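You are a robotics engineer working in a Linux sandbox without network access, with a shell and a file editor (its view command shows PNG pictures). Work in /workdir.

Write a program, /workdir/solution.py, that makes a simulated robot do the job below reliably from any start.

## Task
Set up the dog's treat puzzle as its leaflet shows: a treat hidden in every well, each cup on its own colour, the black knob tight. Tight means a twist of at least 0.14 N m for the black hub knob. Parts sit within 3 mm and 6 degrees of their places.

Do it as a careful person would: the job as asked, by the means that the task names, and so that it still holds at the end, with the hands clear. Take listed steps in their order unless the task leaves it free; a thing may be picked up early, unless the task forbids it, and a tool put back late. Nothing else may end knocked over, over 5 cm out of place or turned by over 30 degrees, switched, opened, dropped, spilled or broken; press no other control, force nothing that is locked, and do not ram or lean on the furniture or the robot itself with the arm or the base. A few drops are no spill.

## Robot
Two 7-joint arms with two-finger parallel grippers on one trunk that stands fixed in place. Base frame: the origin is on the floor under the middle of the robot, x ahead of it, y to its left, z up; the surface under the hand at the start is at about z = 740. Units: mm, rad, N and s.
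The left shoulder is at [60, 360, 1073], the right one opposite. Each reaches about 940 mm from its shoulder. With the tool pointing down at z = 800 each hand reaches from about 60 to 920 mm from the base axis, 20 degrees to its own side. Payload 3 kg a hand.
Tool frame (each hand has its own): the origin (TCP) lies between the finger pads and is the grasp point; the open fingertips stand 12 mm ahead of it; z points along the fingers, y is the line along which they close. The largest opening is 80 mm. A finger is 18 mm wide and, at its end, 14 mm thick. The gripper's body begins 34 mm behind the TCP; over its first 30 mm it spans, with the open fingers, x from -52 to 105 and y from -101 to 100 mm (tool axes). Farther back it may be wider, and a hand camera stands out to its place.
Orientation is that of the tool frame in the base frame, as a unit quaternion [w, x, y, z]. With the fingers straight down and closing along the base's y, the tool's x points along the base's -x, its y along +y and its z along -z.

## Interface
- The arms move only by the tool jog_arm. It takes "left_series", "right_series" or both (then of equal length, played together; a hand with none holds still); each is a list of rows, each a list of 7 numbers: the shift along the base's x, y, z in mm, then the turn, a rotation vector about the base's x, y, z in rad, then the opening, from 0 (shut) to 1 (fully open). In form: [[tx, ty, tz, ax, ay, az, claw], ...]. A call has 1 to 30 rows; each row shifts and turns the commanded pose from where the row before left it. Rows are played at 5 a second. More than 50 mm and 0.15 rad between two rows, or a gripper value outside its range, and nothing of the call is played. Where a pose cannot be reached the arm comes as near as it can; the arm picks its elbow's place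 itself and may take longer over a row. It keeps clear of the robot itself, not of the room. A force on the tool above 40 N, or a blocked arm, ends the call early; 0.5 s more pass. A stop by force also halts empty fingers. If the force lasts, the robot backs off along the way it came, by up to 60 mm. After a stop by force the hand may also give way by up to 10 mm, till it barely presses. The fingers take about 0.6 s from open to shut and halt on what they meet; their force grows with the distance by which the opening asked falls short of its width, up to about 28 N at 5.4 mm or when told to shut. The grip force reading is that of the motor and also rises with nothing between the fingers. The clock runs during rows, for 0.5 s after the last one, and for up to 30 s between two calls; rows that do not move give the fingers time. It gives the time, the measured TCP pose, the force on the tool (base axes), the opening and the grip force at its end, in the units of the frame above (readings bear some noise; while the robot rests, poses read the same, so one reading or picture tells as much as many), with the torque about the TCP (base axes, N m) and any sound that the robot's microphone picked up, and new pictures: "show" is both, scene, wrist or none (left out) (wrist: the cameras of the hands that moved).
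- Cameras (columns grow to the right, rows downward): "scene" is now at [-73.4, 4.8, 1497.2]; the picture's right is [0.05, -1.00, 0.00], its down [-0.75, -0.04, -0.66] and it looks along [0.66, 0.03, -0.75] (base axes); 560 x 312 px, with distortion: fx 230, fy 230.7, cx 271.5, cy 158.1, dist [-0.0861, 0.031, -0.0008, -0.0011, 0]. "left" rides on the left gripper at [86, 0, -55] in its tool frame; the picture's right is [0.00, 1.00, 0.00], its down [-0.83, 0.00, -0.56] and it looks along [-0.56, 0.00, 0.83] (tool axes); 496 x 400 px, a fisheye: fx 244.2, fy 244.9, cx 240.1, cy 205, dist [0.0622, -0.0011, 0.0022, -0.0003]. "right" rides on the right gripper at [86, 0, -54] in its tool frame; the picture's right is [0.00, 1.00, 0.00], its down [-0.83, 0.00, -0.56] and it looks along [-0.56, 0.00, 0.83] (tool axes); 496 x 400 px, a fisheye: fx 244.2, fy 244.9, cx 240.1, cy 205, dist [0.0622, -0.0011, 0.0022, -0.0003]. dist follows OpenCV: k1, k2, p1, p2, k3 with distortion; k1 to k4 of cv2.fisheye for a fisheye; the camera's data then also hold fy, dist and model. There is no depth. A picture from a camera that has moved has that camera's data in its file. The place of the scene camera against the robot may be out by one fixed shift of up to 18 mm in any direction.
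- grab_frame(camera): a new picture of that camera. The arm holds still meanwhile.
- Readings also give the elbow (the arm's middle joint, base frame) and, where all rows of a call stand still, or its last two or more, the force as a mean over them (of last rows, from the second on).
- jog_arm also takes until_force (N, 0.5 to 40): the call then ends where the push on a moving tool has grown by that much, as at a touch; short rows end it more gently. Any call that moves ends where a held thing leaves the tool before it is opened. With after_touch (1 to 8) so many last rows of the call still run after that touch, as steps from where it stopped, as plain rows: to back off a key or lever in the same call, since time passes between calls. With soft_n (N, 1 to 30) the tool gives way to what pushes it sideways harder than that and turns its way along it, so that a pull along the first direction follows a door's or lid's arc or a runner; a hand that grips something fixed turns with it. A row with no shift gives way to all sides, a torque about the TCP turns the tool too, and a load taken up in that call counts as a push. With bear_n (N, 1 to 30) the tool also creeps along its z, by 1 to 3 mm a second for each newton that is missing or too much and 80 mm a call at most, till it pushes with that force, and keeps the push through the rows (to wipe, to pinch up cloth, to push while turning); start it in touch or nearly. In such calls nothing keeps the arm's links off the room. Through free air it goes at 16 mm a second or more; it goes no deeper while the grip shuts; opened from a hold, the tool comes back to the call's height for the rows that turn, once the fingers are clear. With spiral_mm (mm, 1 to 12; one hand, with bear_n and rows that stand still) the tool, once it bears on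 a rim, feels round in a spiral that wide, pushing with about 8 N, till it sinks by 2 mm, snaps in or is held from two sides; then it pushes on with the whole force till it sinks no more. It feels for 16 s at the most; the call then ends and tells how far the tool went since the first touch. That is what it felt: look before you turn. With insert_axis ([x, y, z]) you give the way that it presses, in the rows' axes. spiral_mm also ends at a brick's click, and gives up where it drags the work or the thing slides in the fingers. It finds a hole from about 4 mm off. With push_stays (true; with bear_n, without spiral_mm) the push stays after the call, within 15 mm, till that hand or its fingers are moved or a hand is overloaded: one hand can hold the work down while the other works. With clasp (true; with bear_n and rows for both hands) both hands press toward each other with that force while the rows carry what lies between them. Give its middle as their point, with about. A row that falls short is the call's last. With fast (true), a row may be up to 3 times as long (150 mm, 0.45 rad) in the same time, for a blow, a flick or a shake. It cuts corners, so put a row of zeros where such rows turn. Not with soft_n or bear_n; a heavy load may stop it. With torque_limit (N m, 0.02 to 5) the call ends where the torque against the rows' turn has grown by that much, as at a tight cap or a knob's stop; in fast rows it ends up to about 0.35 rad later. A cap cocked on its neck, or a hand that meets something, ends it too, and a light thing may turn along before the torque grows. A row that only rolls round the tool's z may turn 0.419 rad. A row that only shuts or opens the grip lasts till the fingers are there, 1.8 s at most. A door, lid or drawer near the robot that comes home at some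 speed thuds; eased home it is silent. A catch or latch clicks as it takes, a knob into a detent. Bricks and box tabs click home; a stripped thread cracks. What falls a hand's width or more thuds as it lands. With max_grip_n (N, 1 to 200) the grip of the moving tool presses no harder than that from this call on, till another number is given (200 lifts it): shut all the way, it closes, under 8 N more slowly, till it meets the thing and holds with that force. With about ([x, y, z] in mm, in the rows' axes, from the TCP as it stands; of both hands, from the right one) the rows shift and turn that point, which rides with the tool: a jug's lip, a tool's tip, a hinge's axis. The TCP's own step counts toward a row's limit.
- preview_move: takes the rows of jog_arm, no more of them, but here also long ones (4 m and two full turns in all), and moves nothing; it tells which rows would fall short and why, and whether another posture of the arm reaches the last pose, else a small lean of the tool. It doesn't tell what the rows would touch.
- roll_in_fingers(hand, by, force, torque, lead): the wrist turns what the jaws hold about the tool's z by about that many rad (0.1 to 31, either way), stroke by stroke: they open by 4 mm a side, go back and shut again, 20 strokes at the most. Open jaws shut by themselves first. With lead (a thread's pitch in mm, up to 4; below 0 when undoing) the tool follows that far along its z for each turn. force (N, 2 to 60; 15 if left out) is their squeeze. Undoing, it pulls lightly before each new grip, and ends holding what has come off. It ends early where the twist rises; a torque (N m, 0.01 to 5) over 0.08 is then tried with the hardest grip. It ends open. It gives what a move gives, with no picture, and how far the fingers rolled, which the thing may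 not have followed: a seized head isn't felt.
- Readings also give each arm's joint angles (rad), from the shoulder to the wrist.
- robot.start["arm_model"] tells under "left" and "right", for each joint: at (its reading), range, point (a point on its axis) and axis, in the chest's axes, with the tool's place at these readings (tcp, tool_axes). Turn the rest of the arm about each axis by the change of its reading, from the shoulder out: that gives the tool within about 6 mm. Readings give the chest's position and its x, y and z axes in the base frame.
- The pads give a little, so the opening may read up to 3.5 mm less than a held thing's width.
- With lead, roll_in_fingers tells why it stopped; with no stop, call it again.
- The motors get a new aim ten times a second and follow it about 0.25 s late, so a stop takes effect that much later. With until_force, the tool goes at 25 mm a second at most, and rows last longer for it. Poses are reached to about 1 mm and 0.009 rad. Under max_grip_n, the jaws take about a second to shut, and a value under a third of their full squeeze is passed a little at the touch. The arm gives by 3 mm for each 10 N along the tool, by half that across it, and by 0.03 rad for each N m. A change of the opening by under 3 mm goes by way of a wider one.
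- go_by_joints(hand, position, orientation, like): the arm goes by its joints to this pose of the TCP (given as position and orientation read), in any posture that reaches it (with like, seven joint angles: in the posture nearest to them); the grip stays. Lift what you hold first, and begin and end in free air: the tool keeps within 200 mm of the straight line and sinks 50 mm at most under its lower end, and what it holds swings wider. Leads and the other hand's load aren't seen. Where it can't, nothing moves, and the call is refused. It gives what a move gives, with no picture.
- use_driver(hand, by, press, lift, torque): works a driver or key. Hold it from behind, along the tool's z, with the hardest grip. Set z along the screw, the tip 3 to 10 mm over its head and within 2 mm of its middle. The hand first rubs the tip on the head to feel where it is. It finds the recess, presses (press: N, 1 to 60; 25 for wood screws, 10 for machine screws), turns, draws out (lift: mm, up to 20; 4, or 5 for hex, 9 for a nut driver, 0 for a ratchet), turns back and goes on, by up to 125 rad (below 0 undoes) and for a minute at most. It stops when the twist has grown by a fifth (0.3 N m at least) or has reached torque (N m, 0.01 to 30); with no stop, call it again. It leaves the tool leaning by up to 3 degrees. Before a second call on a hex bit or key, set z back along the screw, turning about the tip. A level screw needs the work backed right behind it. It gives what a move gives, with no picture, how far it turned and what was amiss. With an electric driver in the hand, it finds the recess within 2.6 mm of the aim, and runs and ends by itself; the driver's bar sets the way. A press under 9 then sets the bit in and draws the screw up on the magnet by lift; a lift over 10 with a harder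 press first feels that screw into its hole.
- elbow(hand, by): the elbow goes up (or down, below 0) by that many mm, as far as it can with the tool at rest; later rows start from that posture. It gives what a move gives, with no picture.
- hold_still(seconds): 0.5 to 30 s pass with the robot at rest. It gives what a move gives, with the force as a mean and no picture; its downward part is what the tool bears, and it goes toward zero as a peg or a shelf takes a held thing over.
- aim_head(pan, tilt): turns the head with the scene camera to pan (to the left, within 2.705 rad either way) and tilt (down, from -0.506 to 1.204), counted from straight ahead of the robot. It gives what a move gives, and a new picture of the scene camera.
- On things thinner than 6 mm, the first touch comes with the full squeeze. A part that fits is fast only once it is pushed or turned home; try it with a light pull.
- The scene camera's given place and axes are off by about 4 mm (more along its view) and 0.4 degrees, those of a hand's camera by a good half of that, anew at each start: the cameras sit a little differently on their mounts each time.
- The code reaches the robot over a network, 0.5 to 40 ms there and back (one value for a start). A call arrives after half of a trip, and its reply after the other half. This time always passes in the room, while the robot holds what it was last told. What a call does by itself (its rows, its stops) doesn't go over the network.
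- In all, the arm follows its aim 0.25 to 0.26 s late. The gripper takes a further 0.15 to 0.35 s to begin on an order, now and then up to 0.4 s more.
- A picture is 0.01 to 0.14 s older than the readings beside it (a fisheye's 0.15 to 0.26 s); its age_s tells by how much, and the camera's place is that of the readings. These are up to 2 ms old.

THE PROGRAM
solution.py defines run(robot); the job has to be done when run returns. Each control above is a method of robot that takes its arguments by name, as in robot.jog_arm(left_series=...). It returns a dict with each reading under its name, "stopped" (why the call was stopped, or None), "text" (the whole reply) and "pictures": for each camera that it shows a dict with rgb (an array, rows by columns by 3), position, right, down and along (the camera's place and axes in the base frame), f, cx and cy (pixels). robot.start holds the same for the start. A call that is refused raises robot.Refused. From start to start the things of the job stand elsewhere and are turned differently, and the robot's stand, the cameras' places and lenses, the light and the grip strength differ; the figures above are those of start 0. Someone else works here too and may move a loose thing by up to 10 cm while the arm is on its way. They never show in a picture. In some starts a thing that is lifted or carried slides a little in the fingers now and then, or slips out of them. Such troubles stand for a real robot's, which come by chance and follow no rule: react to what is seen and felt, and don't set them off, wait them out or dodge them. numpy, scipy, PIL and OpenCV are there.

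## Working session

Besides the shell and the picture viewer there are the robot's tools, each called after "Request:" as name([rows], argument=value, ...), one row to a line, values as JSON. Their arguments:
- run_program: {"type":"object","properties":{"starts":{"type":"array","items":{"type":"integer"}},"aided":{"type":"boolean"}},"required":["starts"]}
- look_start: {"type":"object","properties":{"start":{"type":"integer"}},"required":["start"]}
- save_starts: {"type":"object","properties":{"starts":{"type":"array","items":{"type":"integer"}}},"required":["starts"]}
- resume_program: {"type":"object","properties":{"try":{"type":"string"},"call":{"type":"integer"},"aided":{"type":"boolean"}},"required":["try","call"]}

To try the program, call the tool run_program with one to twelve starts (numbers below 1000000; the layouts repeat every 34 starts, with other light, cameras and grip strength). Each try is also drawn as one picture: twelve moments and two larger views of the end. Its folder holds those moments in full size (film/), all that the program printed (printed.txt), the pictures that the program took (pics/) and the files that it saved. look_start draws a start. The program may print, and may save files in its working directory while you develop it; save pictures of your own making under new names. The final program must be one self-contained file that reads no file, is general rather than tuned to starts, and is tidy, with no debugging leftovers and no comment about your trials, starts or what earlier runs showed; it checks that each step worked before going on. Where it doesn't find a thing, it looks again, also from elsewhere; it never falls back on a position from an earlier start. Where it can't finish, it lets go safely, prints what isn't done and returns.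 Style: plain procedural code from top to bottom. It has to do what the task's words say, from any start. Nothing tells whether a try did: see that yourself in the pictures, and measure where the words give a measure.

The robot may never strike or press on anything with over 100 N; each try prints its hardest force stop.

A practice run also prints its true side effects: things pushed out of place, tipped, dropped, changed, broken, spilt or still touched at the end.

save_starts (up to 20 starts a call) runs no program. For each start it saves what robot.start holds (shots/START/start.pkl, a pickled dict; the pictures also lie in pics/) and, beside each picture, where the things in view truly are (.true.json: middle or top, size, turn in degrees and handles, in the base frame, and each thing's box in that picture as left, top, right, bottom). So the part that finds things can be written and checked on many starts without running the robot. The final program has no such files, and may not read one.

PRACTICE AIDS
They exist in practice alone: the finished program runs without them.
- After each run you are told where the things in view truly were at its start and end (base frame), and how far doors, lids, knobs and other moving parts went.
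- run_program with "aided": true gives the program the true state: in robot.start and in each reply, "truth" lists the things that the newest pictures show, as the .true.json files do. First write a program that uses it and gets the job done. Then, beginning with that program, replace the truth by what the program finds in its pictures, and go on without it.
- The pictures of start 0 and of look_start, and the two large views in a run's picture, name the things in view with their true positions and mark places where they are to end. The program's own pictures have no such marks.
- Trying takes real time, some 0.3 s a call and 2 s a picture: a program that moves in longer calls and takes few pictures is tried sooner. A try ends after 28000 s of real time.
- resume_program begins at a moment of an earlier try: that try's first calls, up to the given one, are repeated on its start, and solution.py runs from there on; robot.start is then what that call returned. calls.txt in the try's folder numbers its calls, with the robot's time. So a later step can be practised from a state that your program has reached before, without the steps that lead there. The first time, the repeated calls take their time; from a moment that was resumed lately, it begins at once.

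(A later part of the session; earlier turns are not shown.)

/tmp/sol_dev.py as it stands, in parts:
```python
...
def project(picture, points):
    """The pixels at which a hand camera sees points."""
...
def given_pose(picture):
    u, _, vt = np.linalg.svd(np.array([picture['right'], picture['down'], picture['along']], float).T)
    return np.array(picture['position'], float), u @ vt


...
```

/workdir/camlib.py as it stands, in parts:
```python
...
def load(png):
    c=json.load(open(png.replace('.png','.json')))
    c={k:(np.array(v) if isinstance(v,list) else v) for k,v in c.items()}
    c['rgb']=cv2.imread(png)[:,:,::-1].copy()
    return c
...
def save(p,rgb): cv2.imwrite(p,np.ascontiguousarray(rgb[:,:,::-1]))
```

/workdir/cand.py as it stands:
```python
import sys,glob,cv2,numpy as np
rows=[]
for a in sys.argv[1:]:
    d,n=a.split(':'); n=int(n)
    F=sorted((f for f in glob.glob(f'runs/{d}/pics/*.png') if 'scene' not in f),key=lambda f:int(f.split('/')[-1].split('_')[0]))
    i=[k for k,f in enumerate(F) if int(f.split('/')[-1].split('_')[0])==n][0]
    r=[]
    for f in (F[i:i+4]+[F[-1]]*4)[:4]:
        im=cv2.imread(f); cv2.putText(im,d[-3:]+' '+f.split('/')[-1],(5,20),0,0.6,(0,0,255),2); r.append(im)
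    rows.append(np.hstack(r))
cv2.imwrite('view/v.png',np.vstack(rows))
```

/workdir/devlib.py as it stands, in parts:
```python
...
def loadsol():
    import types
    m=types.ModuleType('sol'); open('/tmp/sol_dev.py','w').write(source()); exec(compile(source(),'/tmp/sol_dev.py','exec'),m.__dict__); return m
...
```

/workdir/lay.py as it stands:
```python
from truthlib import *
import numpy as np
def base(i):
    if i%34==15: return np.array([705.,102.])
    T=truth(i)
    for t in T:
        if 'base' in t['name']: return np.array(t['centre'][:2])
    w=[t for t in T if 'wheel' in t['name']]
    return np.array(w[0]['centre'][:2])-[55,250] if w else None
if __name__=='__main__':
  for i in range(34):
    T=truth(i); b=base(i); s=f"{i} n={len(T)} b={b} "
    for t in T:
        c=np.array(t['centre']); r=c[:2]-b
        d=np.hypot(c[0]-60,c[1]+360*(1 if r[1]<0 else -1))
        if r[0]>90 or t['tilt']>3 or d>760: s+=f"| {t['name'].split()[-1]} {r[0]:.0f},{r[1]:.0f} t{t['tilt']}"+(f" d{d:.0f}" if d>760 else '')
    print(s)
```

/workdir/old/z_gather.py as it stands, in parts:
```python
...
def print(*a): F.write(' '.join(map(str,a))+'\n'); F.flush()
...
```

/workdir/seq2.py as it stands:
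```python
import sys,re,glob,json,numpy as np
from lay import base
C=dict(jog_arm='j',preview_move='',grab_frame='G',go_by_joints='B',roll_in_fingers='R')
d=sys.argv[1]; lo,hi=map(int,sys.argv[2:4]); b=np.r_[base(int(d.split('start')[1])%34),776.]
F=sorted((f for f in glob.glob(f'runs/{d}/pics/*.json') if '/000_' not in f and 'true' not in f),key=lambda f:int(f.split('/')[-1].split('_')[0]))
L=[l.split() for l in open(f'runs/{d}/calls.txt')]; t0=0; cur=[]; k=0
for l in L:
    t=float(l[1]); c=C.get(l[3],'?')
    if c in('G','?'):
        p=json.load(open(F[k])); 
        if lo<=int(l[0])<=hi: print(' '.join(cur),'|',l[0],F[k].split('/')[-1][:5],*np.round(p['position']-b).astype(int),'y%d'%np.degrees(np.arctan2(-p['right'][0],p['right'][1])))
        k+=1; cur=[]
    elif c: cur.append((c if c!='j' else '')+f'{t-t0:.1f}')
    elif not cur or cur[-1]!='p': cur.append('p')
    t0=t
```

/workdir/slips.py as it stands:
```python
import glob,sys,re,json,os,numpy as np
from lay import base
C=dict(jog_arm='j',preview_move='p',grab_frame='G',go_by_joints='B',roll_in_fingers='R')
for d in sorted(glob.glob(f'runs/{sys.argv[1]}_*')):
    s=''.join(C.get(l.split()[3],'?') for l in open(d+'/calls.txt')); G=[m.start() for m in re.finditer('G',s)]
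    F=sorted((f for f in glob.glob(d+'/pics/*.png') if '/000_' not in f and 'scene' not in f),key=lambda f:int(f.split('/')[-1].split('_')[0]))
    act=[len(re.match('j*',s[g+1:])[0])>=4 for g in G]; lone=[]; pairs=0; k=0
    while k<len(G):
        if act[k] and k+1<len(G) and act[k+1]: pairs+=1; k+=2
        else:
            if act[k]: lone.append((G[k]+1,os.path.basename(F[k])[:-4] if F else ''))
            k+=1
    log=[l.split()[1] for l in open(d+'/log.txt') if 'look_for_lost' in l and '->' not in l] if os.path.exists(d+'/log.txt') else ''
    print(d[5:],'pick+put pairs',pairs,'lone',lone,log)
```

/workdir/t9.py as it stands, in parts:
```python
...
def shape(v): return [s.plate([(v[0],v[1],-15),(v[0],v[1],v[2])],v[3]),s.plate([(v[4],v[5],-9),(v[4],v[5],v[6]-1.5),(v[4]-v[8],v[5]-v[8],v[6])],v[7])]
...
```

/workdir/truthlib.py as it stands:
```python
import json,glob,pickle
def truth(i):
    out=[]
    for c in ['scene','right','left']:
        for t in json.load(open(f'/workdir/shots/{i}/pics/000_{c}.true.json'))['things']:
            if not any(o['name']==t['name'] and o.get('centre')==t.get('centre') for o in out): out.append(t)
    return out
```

Request:
run_program(starts=[336,337,338,339,340,341,342,343,344,345,363,366], aided=false)

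```text
start 336: the program ran to its end; ended at 1058 s after 802 calls; force stops 0; side effects: none; picture: runs/057_start336/film.png
truly, at the start (base frame, mm): liver treat middle [436.0, 148.0, 748.0], turned 26.0 degrees; liver treat middle [523.0, 107.0, 757.0], turned -1.0 degrees; liver treat middle [514.0, 224.0, 757.0], turned -90.0 degrees; liver treat middle [377.0, 93.0, 748.0], turned 174.0 degrees; liver treat middle [453.0, 56.0, 748.0], turned -178.0 degrees; liver treat middle [523.0, -203.0, 757.0], turned -80.0 degrees; liver treat middle [558.0, -329.0, 757.0], turned -52.0 degrees; red hiding cup middle [859.0, -371.0, 762.0], turned 34.0 degrees; yellow hiding cup middle [770.0, -278.0, 766.0], turned -90.0 degrees; green hiding cup middle [770.0, -353.0, 766.0], turned -90.0 degrees; orange sliding cover middle [456.0, -28.0, 755.0], turned 62.0 degrees; white locking peg middle [457.0, -216.0, 762.0], turned -147.0 degrees; orange sliding cover middle [635.0, 297.0, 764.0], turned -90.0 degrees; white locking peg middle [871.0, -287.0, 762.0], turned -30.0 degrees; purple spinner wheel middle [760.0, 252.0, 759.0], turned -90.0 degrees; black hub knob middle [540.0, -268.0, 757.0], turned -25.0 degrees
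truly, at the end (base frame, mm): liver treat middle [779.0, 2.0, 767.0], turned -34.0 degrees; liver treat middle [636.0, -33.0, 767.0], turned 144.0 degrees; red hiding cup middle [635.0, 35.0, 793.0], turned 154.0 degrees; yellow hiding cup middle [635.0, -33.0, 793.0], turned -75.0 degrees; green hiding cup middle [780.0, 2.0, 793.0], turned -105.0 degrees; orange sliding cover middle [755.0, -93.0, 791.0], turned 90.0 degrees; white locking peg middle [717.0, 96.0, 782.0], turned -72.0 degrees; orange sliding cover middle [755.0, 96.0, 791.0], turned -90.0 degrees; white locking peg middle [716.0, -94.0, 782.0], turned -61.0 degrees; purple spinner wheel middle [704.0, 1.0, 786.0], turned -90.0 degrees; black hub knob middle [705.0, 2.0, 806.0], turned -6.0 degrees
The puzzle is set up.

start 337: the program ran to its end; ended at 1090 s after 826 calls; force stops 0; side effects: none; picture: runs/057_start337/film.png
truly, at the start (base frame, mm): liver treat middle [468.0, 232.0, 757.0], turned -111.0 degrees; liver treat middle [343.0, 165.0, 748.0], turned 155.0 degrees; liver treat middle [481.0, -157.0, 757.0], turned 15.0 degrees; liver treat middle [385.0, 80.0, 748.0], turned 25.0 degrees; liver treat middle [465.0, 189.0, 757.0], turned -70.0 degrees; liver treat middle [485.0, -277.0, 757.0], turned -118.0 degrees; liver treat middle [415.0, -156.0, 748.0], turned 87.0 degrees; red hiding cup middle [720.0, -153.0, 766.0], turned -90.0 degrees; yellow hiding cup middle [720.0, -228.0, 766.0], turned -90.0 degrees; green hiding cup middle [720.0, -303.0, 766.0], turned -90.0 degrees; orange sliding cover middle [845.0, 320.0, 755.0], turned -150.0 degrees; white locking peg middle [804.0, -254.0, 762.0], turned 128.0 degrees; orange sliding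 cover middle [482.0, 282.0, 764.0], turned 82.0 degrees; white locking peg middle [322.0, -95.0, 762.0], turned 118.0 degrees; purple spinner wheel middle [710.0, 302.0, 759.0], turned -90.0 degrees; black hub knob middle [461.0, -89.0, 757.0], turned -107.0 degrees
truly, at the end (base frame, mm): liver treat middle [725.0, 53.0, 767.0], turned 155.0 degrees; red hiding cup middle [580.0, 86.0, 793.0], turned -30.0 degrees; yellow hiding cup middle [580.0, 20.0, 793.0], turned -90.0 degrees; green hiding cup middle [725.0, 52.0, 793.0], turned -105.0 degrees; orange sliding cover middle [699.0, -42.0, 791.0], turned -90.0 degrees; white locking peg middle [662.0, -42.0, 782.0], turned 69.0 degrees; orange sliding cover middle [700.0, 147.0, 791.0], turned 90.0 degrees; white locking peg middle [662.0, 148.0, 782.0], turned -167.0 degrees; purple spinner wheel middle [650.0, 52.0, 786.0], turned -92.0 degrees; black hub knob middle [650.0, 52.0, 806.0], turned -91.0 degrees
The puzzle is set up.

start 338: the program ran to its end; ended at 1176 s after 873 calls; force stops 0; side effects: none; picture: runs/057_start338/film.png
truly, at the start (base frame, mm): liver treat middle [497.0, 249.0, 751.0], turned 91.0 degrees; liver treat middle [545.0, -92.0, 757.0], turned -176.0 degrees; liver treat middle [500.0, 67.0, 752.0], turned 135.0 degrees; liver treat middle [479.0, 145.0, 748.0], turned 155.0 degrees; liver treat middle [446.0, -109.0, 748.0], turned 112.0 degrees; liver treat middle [494.0, -175.0, 748.0], turned -162.0 degrees; liver treat middle [500.0, -37.0, 752.0], turned 35.0 degrees; red hiding cup middle [427.0, -46.0, 757.0], turned 30.0 degrees; yellow hiding cup middle [770.0, -278.0, 766.0], turned -90.0 degrees; green hiding cup middle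 [770.0, -353.0, 766.0], turned -90.0 degrees; orange sliding cover middle [635.0, 217.0, 764.0], turned -90.0 degrees; white locking peg middle [927.0, -365.0, 762.0], turned 153.0 degrees; orange sliding cover middle [635.0, 297.0, 764.0], turned -90.0 degrees; white locking peg middle [543.0, -131.0, 771.0], turned 171.0 degrees; purple spinner wheel middle [760.0, 252.0, 759.0], turned -90.0 degrees; black hub knob middle [555.0, -232.0, 757.0], turned 83.0 degrees
truly, at the end (base frame, mm): liver treat middle [634.0, 37.0, 767.0], turned 67.0 degrees; liver treat middle [778.0, 2.0, 767.0], turned 50.0 degrees; liver treat middle [634.0, -32.0, 767.0], turned 66.0 degrees; red hiding cup middle [633.0, 36.0, 793.0], turned 66.0 degrees; yellow hiding cup middle [633.0, -32.0, 793.0], turned -75.0 degrees; green hiding cup middle [779.0, 2.0, 793.0], turned -106.0 degrees; orange sliding cover middle [754.0, 96.0, 791.0], turned -90.0 degrees; white locking peg middle [716.0, -93.0, 782.0], turned 151.0 degrees; orange sliding cover middle [754.0, -94.0, 791.0], turned -90.0 degrees; white locking peg middle [715.0, 97.0, 782.0], turned -99.0 degrees; purple spinner wheel middle [703.0, 2.0, 786.0], turned -90.0 degrees; black hub knob middle [704.0, 2.0, 806.0], turned 101.0 degrees
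The puzzle is set up.

start 339: the program ran to its end; ended at 1134 s after 815 calls; force stops 0; side effects: none; picture: runs/057_start339/film.png
truly, at the start (base frame, mm): liver treat middle [459.0, 6.0, 748.0], turned -66.0 degrees; liver treat middle [554.0, -98.0, 757.0], turned 60.0 degrees; liver treat middle [558.0, 167.0, 757.0], turned -68.0 degrees; liver treat middle [415.0, -60.0, 748.0], turned 114.0 degrees; liver treat middle [544.0, -394.0, 757.0], turned -145.0 degrees; liver treat middle [410.0, -205.0, 748.0], turned 29.0 degrees; liver treat middle [528.0, -251.0, 757.0], turned -61.0 degrees; red hiding cup middle [770.0, -253.0, 766.0], turned -90.0 degrees; yellow hiding cup middle [770.0, -328.0, 766.0], turned -90.0 degrees; green hiding cup middle [770.0, -403.0, 766.0], turned -90.0 degrees; orange sliding cover middle [486.0, 128.0, 760.0], turned -47.0 degrees; white locking peg middle [953.0, -307.0, 762.0], turned 78.0 degrees; orange sliding cover middle [494.0, 211.0, 761.0], turned -17.0 degrees; white locking peg middle [838.0, -414.0, 771.0], turned -65.0 degrees; purple spinner wheel middle [760.0, 202.0, 759.0], turned -90.0 degrees; black hub knob middle [461.0, -117.0, 749.0], turned 101.0 degrees
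truly, at the end (base frame, mm): liver treat middle [780.0, -48.0, 767.0], turned 98.0 degrees; liver treat middle [636.0, -13.0, 767.0], turned -115.0 degrees; liver treat middle [636.0, -80.0, 767.0], turned 29.0 degrees; red hiding cup middle [636.0, -13.0, 793.0], turned -31.0 degrees; yellow hiding cup middle [634.0, -81.0, 793.0], turned -75.0 degrees; green hiding cup middle [780.0, -47.0, 793.0], turned -105.0 degrees; orange sliding cover middle [755.0, 48.0, 791.0], turned -90.0 degrees; white locking peg middle [716.0, -141.0, 782.0], turned -86.0 degrees; orange sliding cover middle [754.0, -142.0, 791.0], turned -90.0 degrees; white locking peg middle [718.0, 48.0, 782.0], turned -89.0 degrees; purple spinner wheel middle [705.0, -47.0, 786.0], turned -90.0 degrees; black hub knob middle [704.0, -47.0, 806.0], turned 117.0 degrees
The puzzle is set up.

start 340: the program ran to its end; ended at 1088 s after 821 calls; force stops 0; side effects: none; picture: runs/057_start340/film.png
truly, at the start (base frame, mm): liver treat middle [369.0, 18.0, 748.0], turned 26.0 degrees; liver treat middle [504.0, -88.0, 757.0], turned -47.0 degrees; liver treat middle [446.0, 48.0, 751.0], turned -89.0 degrees; liver treat middle [404.0, 114.0, 748.0], turned -31.0 degrees; liver treat middle [477.0, 184.0, 757.0], turned -15.0 degrees; liver treat middle [475.0, 318.0, 757.0], turned -25.0 degrees; liver treat middle [478.0, 94.0, 757.0], turned 144.0 degrees; red hiding cup middle [808.0, -280.0, 762.0], turned 22.0 degrees; yellow hiding cup middle [720.0, -178.0, 766.0], turned -90.0 degrees; green hiding cup middle [880.0, -207.0, 757.0], turned -149.0 degrees; orange sliding cover middle [384.0, 255.0, 755.0], turned 160.0 degrees; white locking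 peg middle [498.0, -183.0, 771.0], turned -158.0 degrees; orange sliding cover middle [585.0, 397.0, 764.0], turned -90.0 degrees; white locking peg middle [484.0, -139.0, 771.0], turned 2.0 degrees; purple spinner wheel middle [710.0, 352.0, 759.0], turned -90.0 degrees; black hub knob middle [416.0, -25.0, 749.0], turned 2.0 degrees
truly, at the end (base frame, mm): red hiding cup middle [585.0, 135.0, 793.0], turned 138.0 degrees; yellow hiding cup middle [583.0, 68.0, 793.0], turned -90.0 degrees; green hiding cup middle [729.0, 102.0, 793.0], turned -149.0 degrees; orange sliding cover middle [704.0, 7.0, 791.0], turned -90.0 degrees; white locking peg middle [666.0, 7.0, 782.0], turned -97.0 degrees; orange sliding cover middle [705.0, 197.0, 791.0], turned -90.0 degrees; white locking peg middle [666.0, 197.0, 782.0], turned 93.0 degrees; purple spinner wheel middle [654.0, 102.0, 786.0], turned -91.0 degrees; black hub knob middle [654.0, 102.0, 806.0], turned 17.0 degrees
The puzzle is set up.

start 341: the program ran to its end; ended at 1110 s after 830 calls; force stops 0; side effects: none; picture: runs/057_start341/film.png
truly, at the start (base frame, mm): liver treat middle [447.0, 147.0, 751.0], turned 89.0 degrees; liver treat middle [515.0, 32.0, 757.0], turned -85.0 degrees; liver treat middle [470.0, 282.0, 757.0], turned -35.0 degrees; liver treat middle [417.0, -7.0, 748.0], turned 125.0 degrees; liver treat middle [471.0, 40.0, 757.0], turned -13.0 degrees; liver treat middle [371.0, -64.0, 748.0], turned 57.0 degrees; liver treat middle [483.0, -190.0, 757.0], turned -132.0 degrees; red hiding cup middle [720.0, -203.0, 766.0], turned -90.0 degrees; yellow hiding cup middle [720.0, -278.0, 766.0], turned -90.0 degrees; green hiding cup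 middle [390.0, -207.0, 757.0], turned -55.0 degrees; orange sliding cover middle [402.0, 80.0, 755.0], turned -135.0 degrees; white locking peg middle [783.0, -266.0, 771.0], turned 117.0 degrees; orange sliding cover middle [585.0, 297.0, 764.0], turned -90.0 degrees; white locking peg middle [782.0, -323.0, 760.0], turned -129.0 degrees; purple spinner wheel middle [710.0, 252.0, 759.0], turned -90.0 degrees; black hub knob middle [462.0, -128.0, 757.0], turned -167.0 degrees
truly, at the end (base frame, mm): liver treat middle [582.0, 37.0, 767.0], turned -106.0 degrees; liver treat middle [582.0, -33.0, 767.0], turned -64.0 degrees; red hiding cup middle [582.0, 36.0, 793.0], turned -30.0 degrees; yellow hiding cup middle [582.0, -32.0, 793.0], turned -75.0 degrees; green hiding cup middle [728.0, 2.0, 793.0], turned 20.0 degrees; orange sliding cover middle [703.0, -92.0, 791.0], turned -90.0 degrees; white locking peg middle [664.0, 97.0, 782.0], turned 102.0 degrees; orange sliding cover middle [703.0, 96.0, 791.0], turned -90.0 degrees; white locking peg middle [664.0, -93.0, 782.0], turned -115.0 degrees; purple spinner wheel middle [653.0, 3.0, 786.0], turned -91.0 degrees; black hub knob middle [652.0, 2.0, 806.0], turned -149.0 degrees
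The puzzle is set up.

start 342: the program ran to its end; ended at 1147 s after 852 calls; force stops 0; side effects: none; picture: runs/057_start342/film.png
truly, at the start (base frame, mm): liver treat middle [562.0, -86.0, 757.0], turned 64.0 degrees; liver treat middle [542.0, 286.0, 757.0], turned -27.0 degrees; liver treat middle [575.0, -179.0, 757.0], turned -1.0 degrees; liver treat middle [572.0, -290.0, 757.0], turned -45.0 degrees; liver treat middle [433.0, 122.0, 748.0], turned 166.0 degrees; liver treat middle [559.0, 53.0, 757.0], turned 92.0 degrees; liver treat middle [449.0, 45.0, 748.0], turned 138.0 degrees; red hiding cup middle [539.0, -17.0, 766.0], turned 45.0 degrees; yellow hiding cup middle [770.0, -228.0, 766.0], turned -90.0 degrees; green hiding cup middle [770.0, -303.0, 766.0], turned -90.0 degrees; orange sliding cover middle [535.0, 228.0, 764.0], turned -179.0 degrees; white locking peg middle [828.0, -363.0, 762.0], turned -15.0 degrees; orange sliding cover middle [535.0, 368.0, 764.0], turned 27.0 degrees; white locking peg middle [496.0, -150.0, 762.0], turned -39.0 degrees; purple spinner wheel middle [760.0, 302.0, 759.0], turned -90.0 degrees; black hub knob middle [845.0, -207.0, 756.0], turned 174.0 degrees
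truly, at the end (base frame, mm): liver treat middle [779.0, 51.0, 767.0], turned -50.0 degrees; red hiding cup middle [634.0, 86.0, 793.0], turned 107.0 degrees; yellow hiding cup middle [633.0, 17.0, 793.0], turned -90.0 degrees; green hiding cup middle [779.0, 52.0, 793.0], turned -105.0 degrees; orange sliding cover middle [754.0, 146.0, 791.0], turned -90.0 degrees; white locking peg middle [715.0, -44.0, 782.0], turned -30.0 degrees; orange sliding cover middle [753.0, -43.0, 791.0], turned 90.0 degrees; white locking peg middle [716.0, 146.0, 782.0], turned 51.0 degrees; purple spinner wheel middle [703.0, 51.0, 786.0], turned -91.0 degrees; black hub knob middle [703.0, 51.0, 806.0], turned -118.0 degrees
The puzzle is set up.

start 343: the program ran to its end; ended at 1058 s after 747 calls; force stops 0; side effects: none; picture: runs/057_start343/film.png
truly, at the start (base frame, mm): liver treat middle [535.0, 47.0, 748.0], turned 159.0 degrees; liver treat middle [479.0, 30.0, 748.0], turned -13.0 degrees; liver treat middle [605.0, 377.0, 757.0], turned 166.0 degrees; liver treat middle [492.0, -124.0, 748.0], turned 40.0 degrees; liver treat middle [500.0, -215.0, 748.0], turned -99.0 degrees; liver treat middle [526.0, -19.0, 748.0], turned 90.0 degrees; liver treat middle [550.0, 96.0, 752.0], turned 94.0 degrees; red hiding cup middle [820.0, -153.0, 766.0], turned -90.0 degrees; yellow hiding cup middle [579.0, -228.0, 766.0], turned -38.0 degrees; green hiding cup middle [820.0, -303.0, 766.0], turned -90.0 degrees; orange sliding cover middle [470.0, 104.0, 755.0], turned 146.0 degrees; white locking peg middle [598.0, -22.0, 771.0], turned -109.0 degrees; orange sliding cover middle [685.0, 347.0, 764.0], turned -90.0 degrees; white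 locking peg middle [885.0, -288.0, 771.0], turned -171.0 degrees; purple spinner wheel middle [810.0, 302.0, 759.0], turned -90.0 degrees; black hub knob middle [608.0, -143.0, 757.0], turned -99.0 degrees
truly, at the end (base frame, mm): liver treat middle [685.0, 86.0, 767.0], turned 136.0 degrees; liver treat middle [829.0, 52.0, 767.0], turned 104.0 degrees; liver treat middle [686.0, 17.0, 767.0], turned -24.0 degrees; red hiding cup middle [684.0, 85.0, 793.0], turned -30.0 degrees; yellow hiding cup middle [684.0, 18.0, 793.0], turned -38.0 degrees; green hiding cup middle [830.0, 52.0, 793.0], turned -105.0 degrees; orange sliding cover middle [805.0, -43.0, 791.0], turned -90.0 degrees; white locking peg middle [766.0, 147.0, 782.0], turned -63.0 degrees; orange sliding cover middle [805.0, 146.0, 791.0], turned -90.0 degrees; white locking peg middle [766.0, -44.0, 782.0], turned 172.0 degrees; purple spinner wheel middle [754.0, 52.0, 786.0], turned -91.0 degrees; black hub knob middle [754.0, 52.0, 806.0], turned -85.0 degrees
The puzzle is set up.

start 344: the program ran to its end; ended at 1125 s after 819 calls; force stops 0; side effects: none; picture: runs/057_start344/film.png
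truly, at the start (base frame, mm): liver treat middle [507.0, 238.0, 757.0], turned 125.0 degrees; liver treat middle [363.0, 58.0, 748.0], turned -41.0 degrees; liver treat middle [442.0, 68.0, 751.0], turned 88.0 degrees; liver treat middle [416.0, -128.0, 748.0], turned -138.0 degrees; liver treat middle [493.0, 122.0, 757.0], turned 86.0 degrees; liver treat middle [488.0, -202.0, 757.0], turned 43.0 degrees; liver treat middle [487.0, -118.0, 757.0], turned 159.0 degrees; red hiding cup middle [395.0, -72.0, 757.0], turned 178.0 degrees; yellow hiding cup middle [720.0, -278.0, 766.0], turned -90.0 degrees; green hiding cup middle [897.0, -393.0, 757.0], turned 68.0 degrees; orange sliding cover middle [585.0, 217.0, 764.0], turned -90.0 degrees; white locking peg middle [625.0, -213.0, 771.0], turned -90.0 degrees; orange sliding cover middle [585.0, 297.0, 764.0], turned -90.0 degrees; white locking peg middle [873.0, -276.0, 762.0], turned 69.0 degrees; purple spinner wheel middle [710.0, 252.0, 759.0], turned -90.0 degrees; black hub knob middle [462.0, -303.0, 757.0], turned -121.0 degrees
truly, at the end (base frame, mm): liver treat middle [585.0, -31.0, 767.0], turned -71.0 degrees; liver treat middle [584.0, 37.0, 767.0], turned -128.0 degrees; liver treat middle [729.0, 2.0, 767.0], turned -138.0 degrees; red hiding cup middle [585.0, 37.0, 793.0], turned -152.0 degrees; yellow hiding cup middle [584.0, -32.0, 793.0], turned -75.0 degrees; green hiding cup middle [729.0, 2.0, 793.0], turned 98.0 degrees; orange sliding cover middle [704.0, 97.0, 791.0], turned -90.0 degrees; white locking peg middle [667.0, 97.0, 782.0], turned -120.0 degrees; orange sliding cover middle [704.0, -92.0, 791.0], turned -90.0 degrees; white locking peg middle [666.0, -92.0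, 782.0], turned 23.0 degrees; purple spinner wheel middle [654.0, 3.0, 786.0], turned -90.0 degrees; black hub knob middle [654.0, 2.0, 806.0], turned -120.0 degrees
The puzzle is set up.

start 345: the program ran to its end; ended at 1127 s after 826 calls; force stops 0; side effects: none; picture: runs/057_start345/film.png
truly, at the start (base frame, mm): liver treat middle [484.0, 236.0, 757.0], turned 31.0 degrees; liver treat middle [498.0, 391.0, 757.0], turned 4.0 degrees; liver treat middle [492.0, -61.0, 757.0], turned -96.0 degrees; liver treat middle [446.0, -114.0, 751.0], turned 92.0 degrees; liver treat middle [383.0, 40.0, 748.0], turned -52.0 degrees; liver treat middle [446.0, -51.0, 748.0], turned -7.0 degrees; liver treat middle [446.0, -237.0, 752.0], turned 85.0 degrees; red hiding cup middle [720.0, -153.0, 766.0], turned -90.0 degrees; yellow hiding cup middle [804.0, -313.0, 763.0], turned 127.0 degrees; green hiding cup middle [720.0, -303.0, 766.0], turned -90.0 degrees; orange sliding cover middle [328.0, 112.0, 755.0], turned 41.0 degrees; white locking peg middle [449.0, 9.0, 762.0], turned -103.0 degrees; orange sliding cover middle [585.0, 347.0, 764.0], turned -90.0 degrees; white locking peg middle [379.0, -33.0, 762.0], turned -109.0 degrees; purple spinner wheel middle [710.0, 302.0, 759.0], turned -90.0 degrees; black hub knob middle [783.0, -233.0, 757.0], turned -113.0 degrees
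truly, at the end (base frame, mm): red hiding cup middle [585.0, 85.0, 793.0], turned -30.0 degrees; yellow hiding cup middle [584.0, 17.0, 793.0], turned -157.0 degrees; green hiding cup middle [729.0, 51.0, 793.0], turned -106.0 degrees; orange sliding cover middle [704.0, -43.0, 791.0], turned 90.0 degrees; white locking peg middle [666.0, 146.0, 782.0], turned -12.0 degrees; orange sliding cover middle [704.0, 146.0, 791.0], turned -90.0 degrees; white locking peg middle [666.0, -44.0, 782.0], turned -49.0 degrees; purple spinner wheel middle [654.0, 52.0, 786.0], turned -90.0 degrees; black hub knob middle [654.0, 51.0, 806.0], turned -97.0 degrees
The puzzle is set up.

start 363: the program ran to its end; ended at 1202 s after 906 calls; force stops 0; side effects: none; picture: runs/057_start363/film.png
truly, at the start (base frame, mm): liver treat middle [464.0, 238.0, 757.0], turned -8.0 degrees; liver treat middle [372.0, -54.0, 748.0], turned -59.0 degrees; liver treat middle [515.0, -241.0, 757.0], turned -64.0 degrees; liver treat middle [444.0, 70.0, 748.0], turned -14.0 degrees; liver treat middle [486.0, -25.0, 757.0], turned -43.0 degrees; liver treat middle [422.0, -172.0, 748.0], turned 57.0 degrees; liver treat middle [448.0, -79.0, 748.0], turned 96.0 degrees; red hiding cup middle [720.0, -253.0, 766.0], turned -90.0 degrees; yellow hiding cup middle [892.0, -350.0, 757.0], turned -173.0 degrees; green hiding cup middle [374.0, -309.0, 757.0], turned 154.0 degrees; orange sliding cover middle [585.0, 167.0, 764.0], turned -90.0 degrees; white locking peg middle [493.0, -108.0, 771.0], turned -27.0 degrees; orange sliding cover middle [431.0, 148.0, 755.0], turned -94.0 degrees; white locking peg middle [625.0, -333.0, 771.0], turned -90.0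 degrees; purple spinner wheel middle [710.0, 202.0, 759.0], turned -90.0 degrees; black hub knob middle [545.0, -308.0, 757.0], turned -90.0 degrees
truly, at the end (base frame, mm): liver treat middle [584.0, -14.0, 767.0], turned -39.0 degrees; liver treat middle [730.0, -47.0, 767.0], turned -117.0 degrees; red hiding cup middle [584.0, -15.0, 793.0], turned -30.0 degrees; yellow hiding cup middle [585.0, -83.0, 793.0], turned -157.0 degrees; green hiding cup middle [730.0, -49.0, 793.0], turned 125.0 degrees; orange sliding cover middle [705.0, 47.0, 791.0], turned -90.0 degrees; white locking peg middle [667.0, -144.0, 782.0], turned 60.0 degrees; orange sliding cover middle [705.0, -143.0, 791.0], turned 90.0 degrees; white locking peg middle [666.0, 46.0, 782.0], turned -105.0 degrees; purple spinner wheel middle [654.0, -48.0, 786.0], turned -91.0 degrees; black hub knob middle [655.0, -48.0, 806.0], turned -60.0 degrees
The puzzle is set up.

start 366: the program ran to its end; ended at 1088 s after 773 calls; force stops 0; side effects: none; picture: runs/057_start366/film.png
truly, at the start (base frame, mm): liver treat middle [399.0, 198.0, 748.0], turned -143.0 degrees; liver treat middle [457.0, 277.0, 748.0], turned 66.0 degrees; liver treat middle [515.0, 348.0, 757.0], turned 46.0 degrees; liver treat middle [544.0, -35.0, 757.0], turned 110.0 degrees; liver treat middle [548.0, 413.0, 757.0], turned -78.0 degrees; liver treat middle [553.0, 200.0, 757.0], turned 54.0 degrees; liver treat middle [450.0, 153.0, 748.0], turned 104.0 degrees; red hiding cup middle [524.0, 75.0, 766.0], turned -174.0 degrees; yellow hiding cup middle [770.0, -128.0, 766.0], turned -90.0 degrees; green hiding cup middle [835.0, -210.0, 766.0], turned 90.0 degrees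; orange sliding cover middle [635.0, 367.0, 764.0], turned -90.0 degrees; white locking peg middle [463.0, 95.0, 762.0], turned 36.0 degrees; orange sliding cover middle [635.0, 447.0, 764.0], turned -90.0 degrees; white locking peg middle [847.0, -147.0, 762.0], turned 105.0 degrees; purple spinner wheel middle [760.0, 402.0, 759.0], turned -90.0 degrees; black hub knob middle [428.0, 8.0, 749.0], turned -47.0 degrees
truly, at the end (base frame, mm): red hiding cup middle [634.0, 185.0, 793.0], turned -129.0 degrees; yellow hiding cup middle [634.0, 117.0, 793.0], turned -90.0 degrees; green hiding cup middle [779.0, 151.0, 793.0], turned 60.0 degrees; orange sliding cover middle [754.0, 247.0, 791.0], turned -90.0 degrees; white locking peg middle [716.0, 247.0, 782.0], turned 65.0 degrees; orange sliding cover middle [754.0, 58.0, 791.0], turned -90.0 degrees; white locking peg middle [716.0, 56.0, 782.0], turned 75.0 degrees; purple spinner wheel middle [704.0, 152.0, 786.0], turned -90.0 degrees; black hub knob middle [704.0, 152.0, 806.0], turned -17.0 degrees
The puzzle is set up.
```

```bash
cd /workdir && md5sum solution.py && python3 slips.py 057 && python3 ver2.py 057
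```

```text
38f2ed85b136a487865af3a4d088a03d  solution.py
057_start336 pick+put pairs 16 lone [] 
057_start337 pick+put pairs 16 lone [(623, '671_left')] 
057_start338 pick+put pairs 17 lone [(802, '858_right')] 
057_start339 pick+put pairs 17 lone [(83, '097_right')] 
057_start340 pick+put pairs 17 lone [] 
057_start341 pick+put pairs 18 lone [(77, '091_right')] 
057_start342 pick+put pairs 17 lone [] 
057_start343 pick+put pairs 16 lone [] 
057_start344 pick+put pairs 17 lone [] 
057_start345 pick+put pairs 17 lone [] 
057_start363 pick+put pairs 17 lone [] 
057_start366 pick+put pairs 16 lone [] 
```

View /workdir/view/v.png

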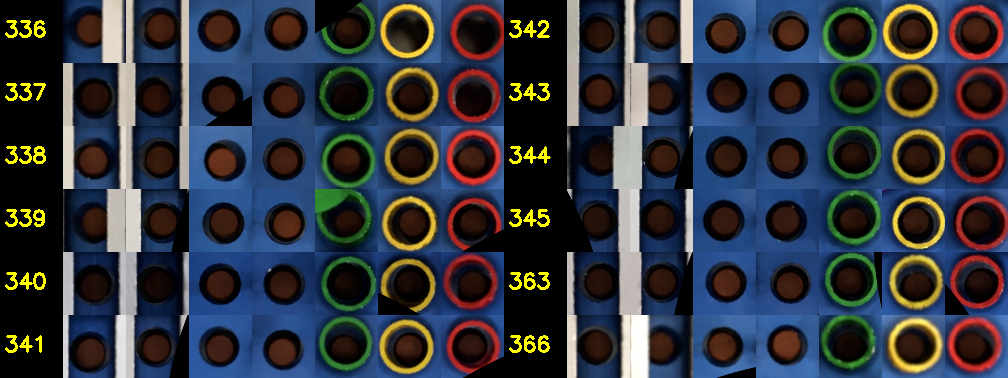

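```bash
cd /workdir && cat > ver3.py <<'E'
import numpy as np, devlib, glob, json, sys, cv2
from PIL import Image
from lay import base
m=devlib.loadsol()
G=np.stack([*np.mgrid[24:-24:-.6,58:-58:-.6]],-1); G=np.concatenate([G,np.full(G.shape[:2]+(1,),-2.)],-1)
rows=[]
for n in (336,337):
    d=f'runs/057_start{n}'; b=np.r_[base(n%34),776.]+[-69.6,0,0]; c=[]
    for f in glob.glob(d+'/pics/*.png'):
        k=int(f.split('/')[-1].split('_')[0])
        if 'scene' in f or k<380: continue
        p=json.load(open(f[:-3]+'json')); p['pose']=m.given_pose(p); v=p['pose'][0]-b; px=m.project(p,b)
        if np.linalg.norm(v)>230 or not(60<px[0]<430 and 30<px[1]<260): continue
        im=cv2.remap(np.array(Image.open(f).convert('RGB')),m.project(p,G+b).astype(np.float32),None,cv2.INTER_LINEAR)
        im=(255*(im/255)**0.7).astype(np.uint8); cv2.putText(im,f'{n}/{k}',(66,10),0,0.35,(255,255,255),1); c.append((v[2]/np.linalg.norm(v),k,im))
    rows.append(np.hstack([x[2] for x in sorted(sorted(c,key=lambda x:-x[0])[:6],key=lambda x:x[1])]))
Image.fromarray(np.vstack(rows)).save('view/w.png')
E
python3 ver3.py; python3 cand.py 057_start337:671 057_start338:858 057_start339:97 057_start341:91; for a in 337:624:670 338:803:850 339:84:125 341:78:120; do IFS=: read s lo hi <<<"$a"; echo == $s; python3 seq2.py 057_start$s $lo $hi | head -7; done
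```

```text
== 337
3.3 2.5 1.3 1.0 0.9 0.9 0.9 0.9 0.9 1.2 1.3 p 2.2 | 637 686_l 2 87 130 y-95
p 2.1 | 640 689_l -83 32 132 y-72
p 2.2 | 643 692_l -43 122 178 y-72
p 1.9 | 646 695_l 104 70 179 y-95
p 3.7 | 649 698_l -153 -52 118 y-115
p 2.1 | 652 701_l -97 -154 117 y-138
p 3.6 | 655 704_l -196 -55 79 y-90
== 338
1.6 0.9 2.1 0.9 1.6 1.5 p 2.8 p 2.3 | 818 875_r -20 -83 189 y124
p 1.9 | 821 878_r 33 68 185 y147
p 2.9 | 824 881_r -140 -63 120 y151
p 0.8 B0.8 B1.3 B1.3 2.1 | 831 888_r -154 57 119 y174
p 4.0 | 834 891_r -223 -102 94 y90
1.7 0.9 2.1 0.9 1.6 1.6 p 2.9 | 848 905_r -28 -39 130 y120
== 339
4.6 3.6 0.7 18.7 p 4.5 | 90 106_l -237 250 120 y-21
p 2.1 | 93 110_l -206 137 117 y1
p 1.3 B1.3 3.3 | 98 116_l -188 289 83 y-60
1.6 1.6 0.9 1.1 1.5 p 3.1 | 117 136_l 30 177 122 y-75
== 341
4.7 3.7 0.7 17.0 p 4.9 | 84 100_l -220 86 119 y-35
p 2.2 | 87 104_l -218 -31 118 y-13
p 2.7 | 90 107_l -201 90 83 y-44
1.6 1.5 1.1 1.5 p 3.1 | 108 126_l 6 169 121 y-60
2.2 1.3 0.7 1.1 1.3 p 2.1 | 116 135_l 40 116 139 y-67
p 3.1 | 119 139_l -26 -2 161 y0
```

View /workdir/view/w.png

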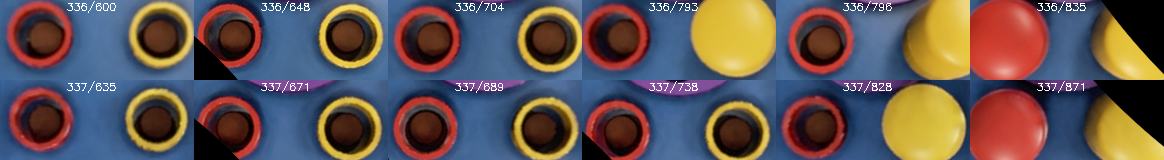

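View /workdir/view/v.png

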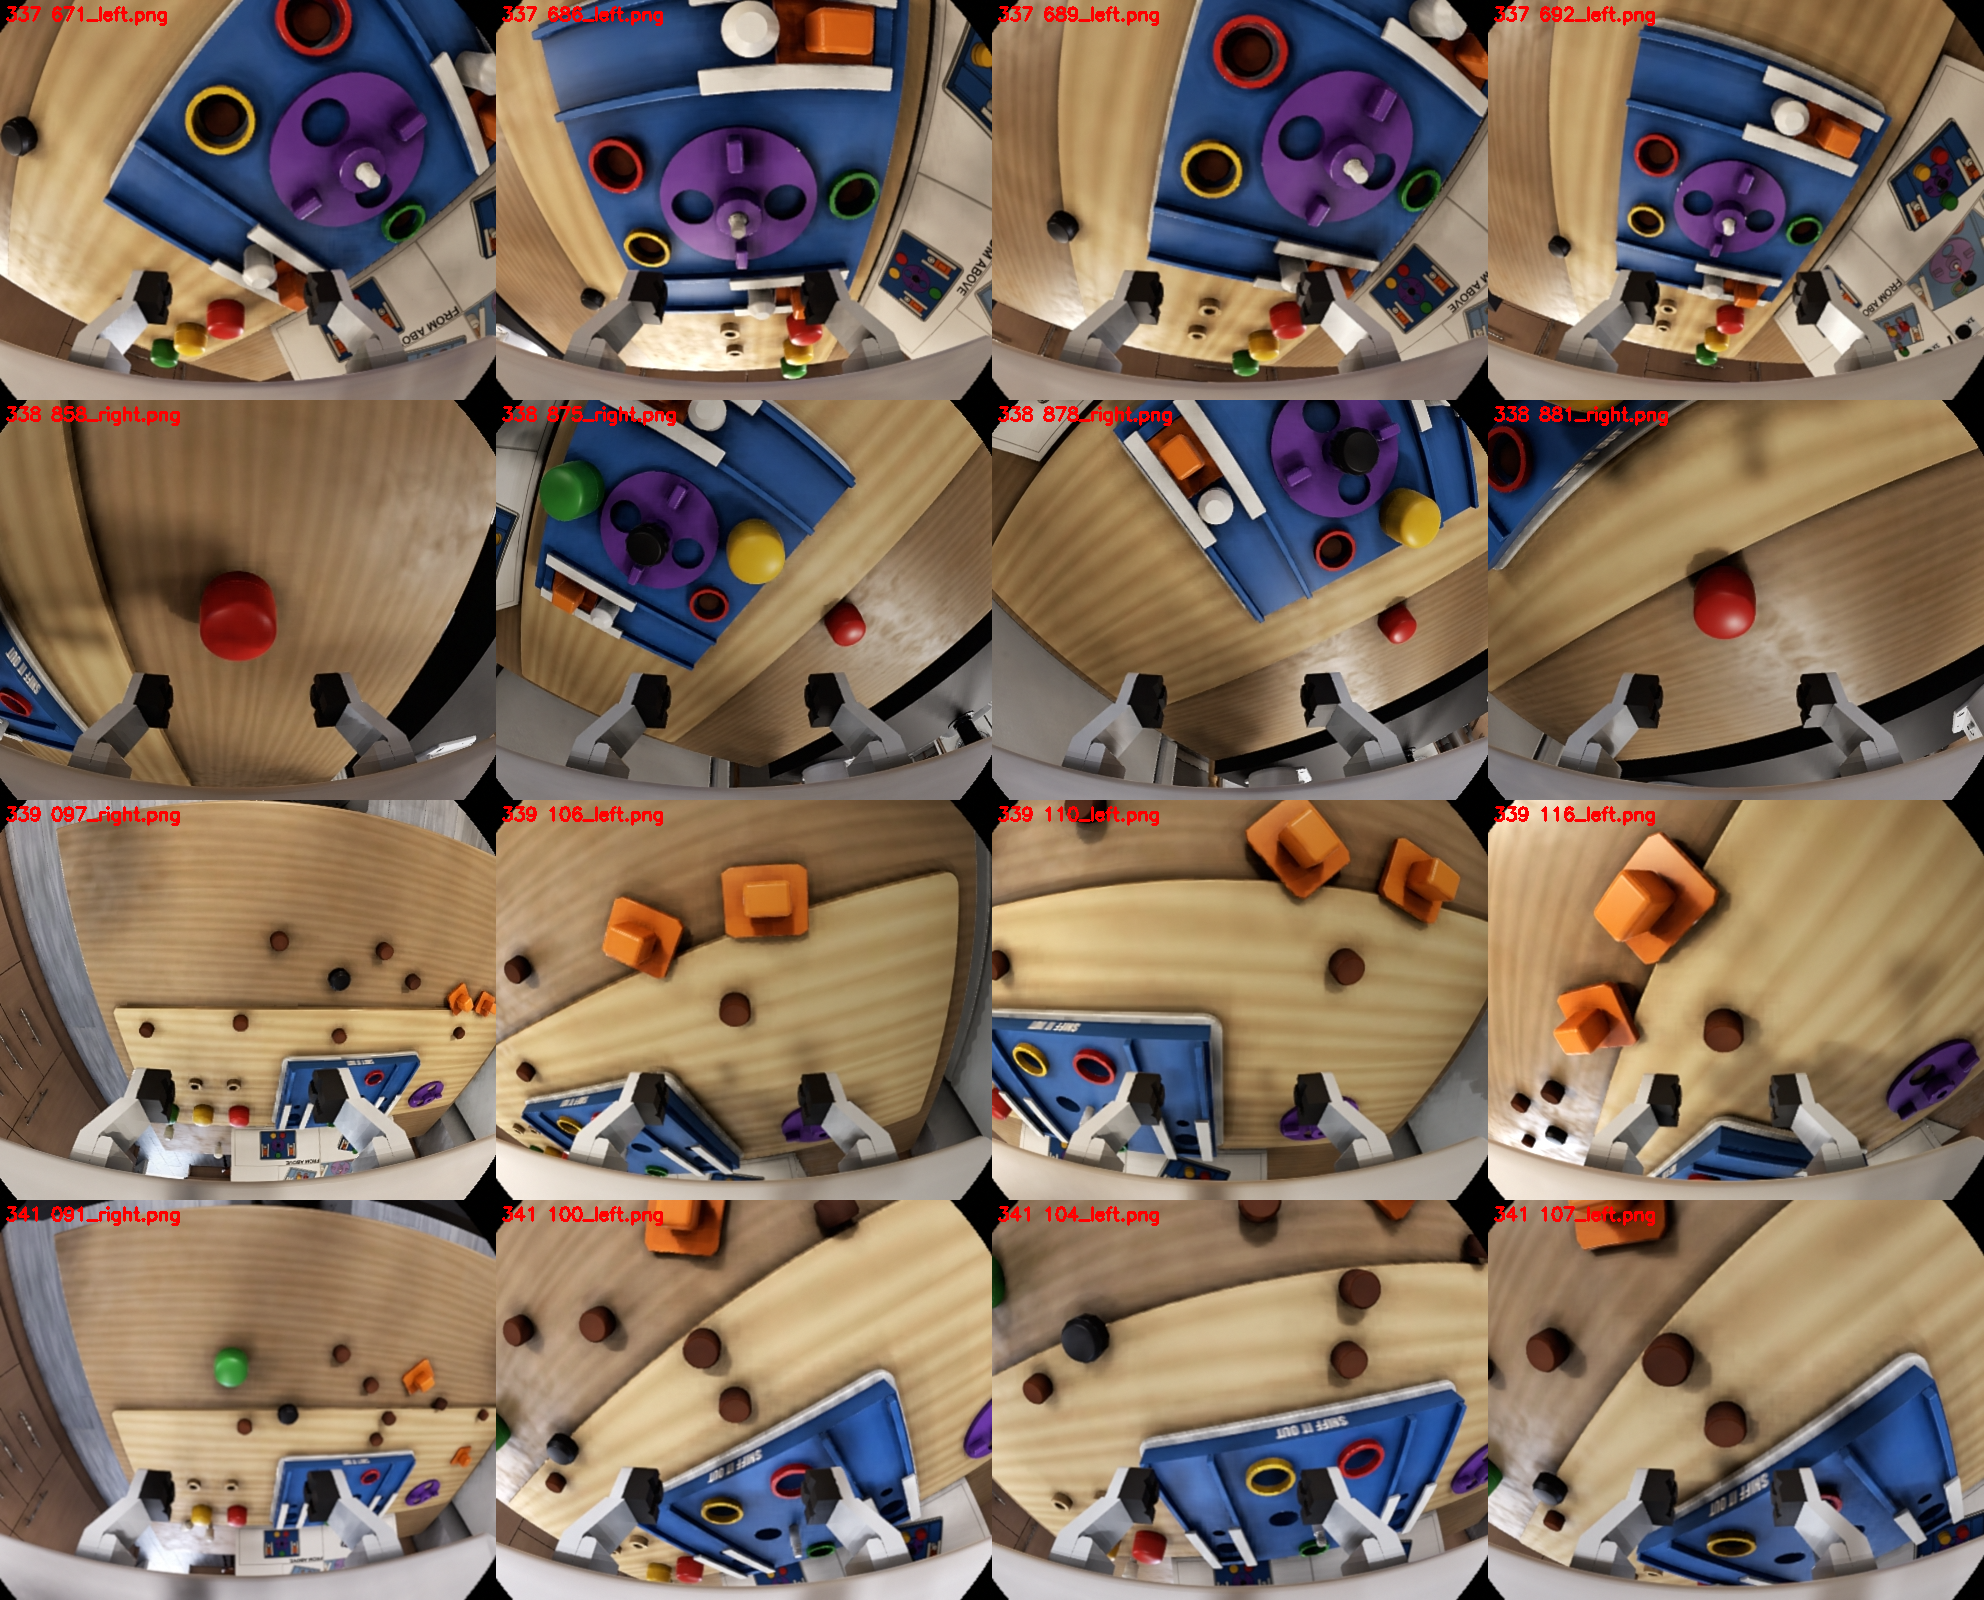

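```bash
cd /workdir && cmp solution.py runs/057_start366/solution.py && echo "same as tested" && grep -n -E "open\(|pickle|truth|print\(" solution.py; python3 -c "from lay import base; print(base(337%34))"
```

```text
same as tested
1871:        print(f'Stopped: {trouble}.')
1875:    print('Not done: ' + ', '.join(undone) + '.' if undone else 'The puzzle is set up.')
[655.  52.]
```

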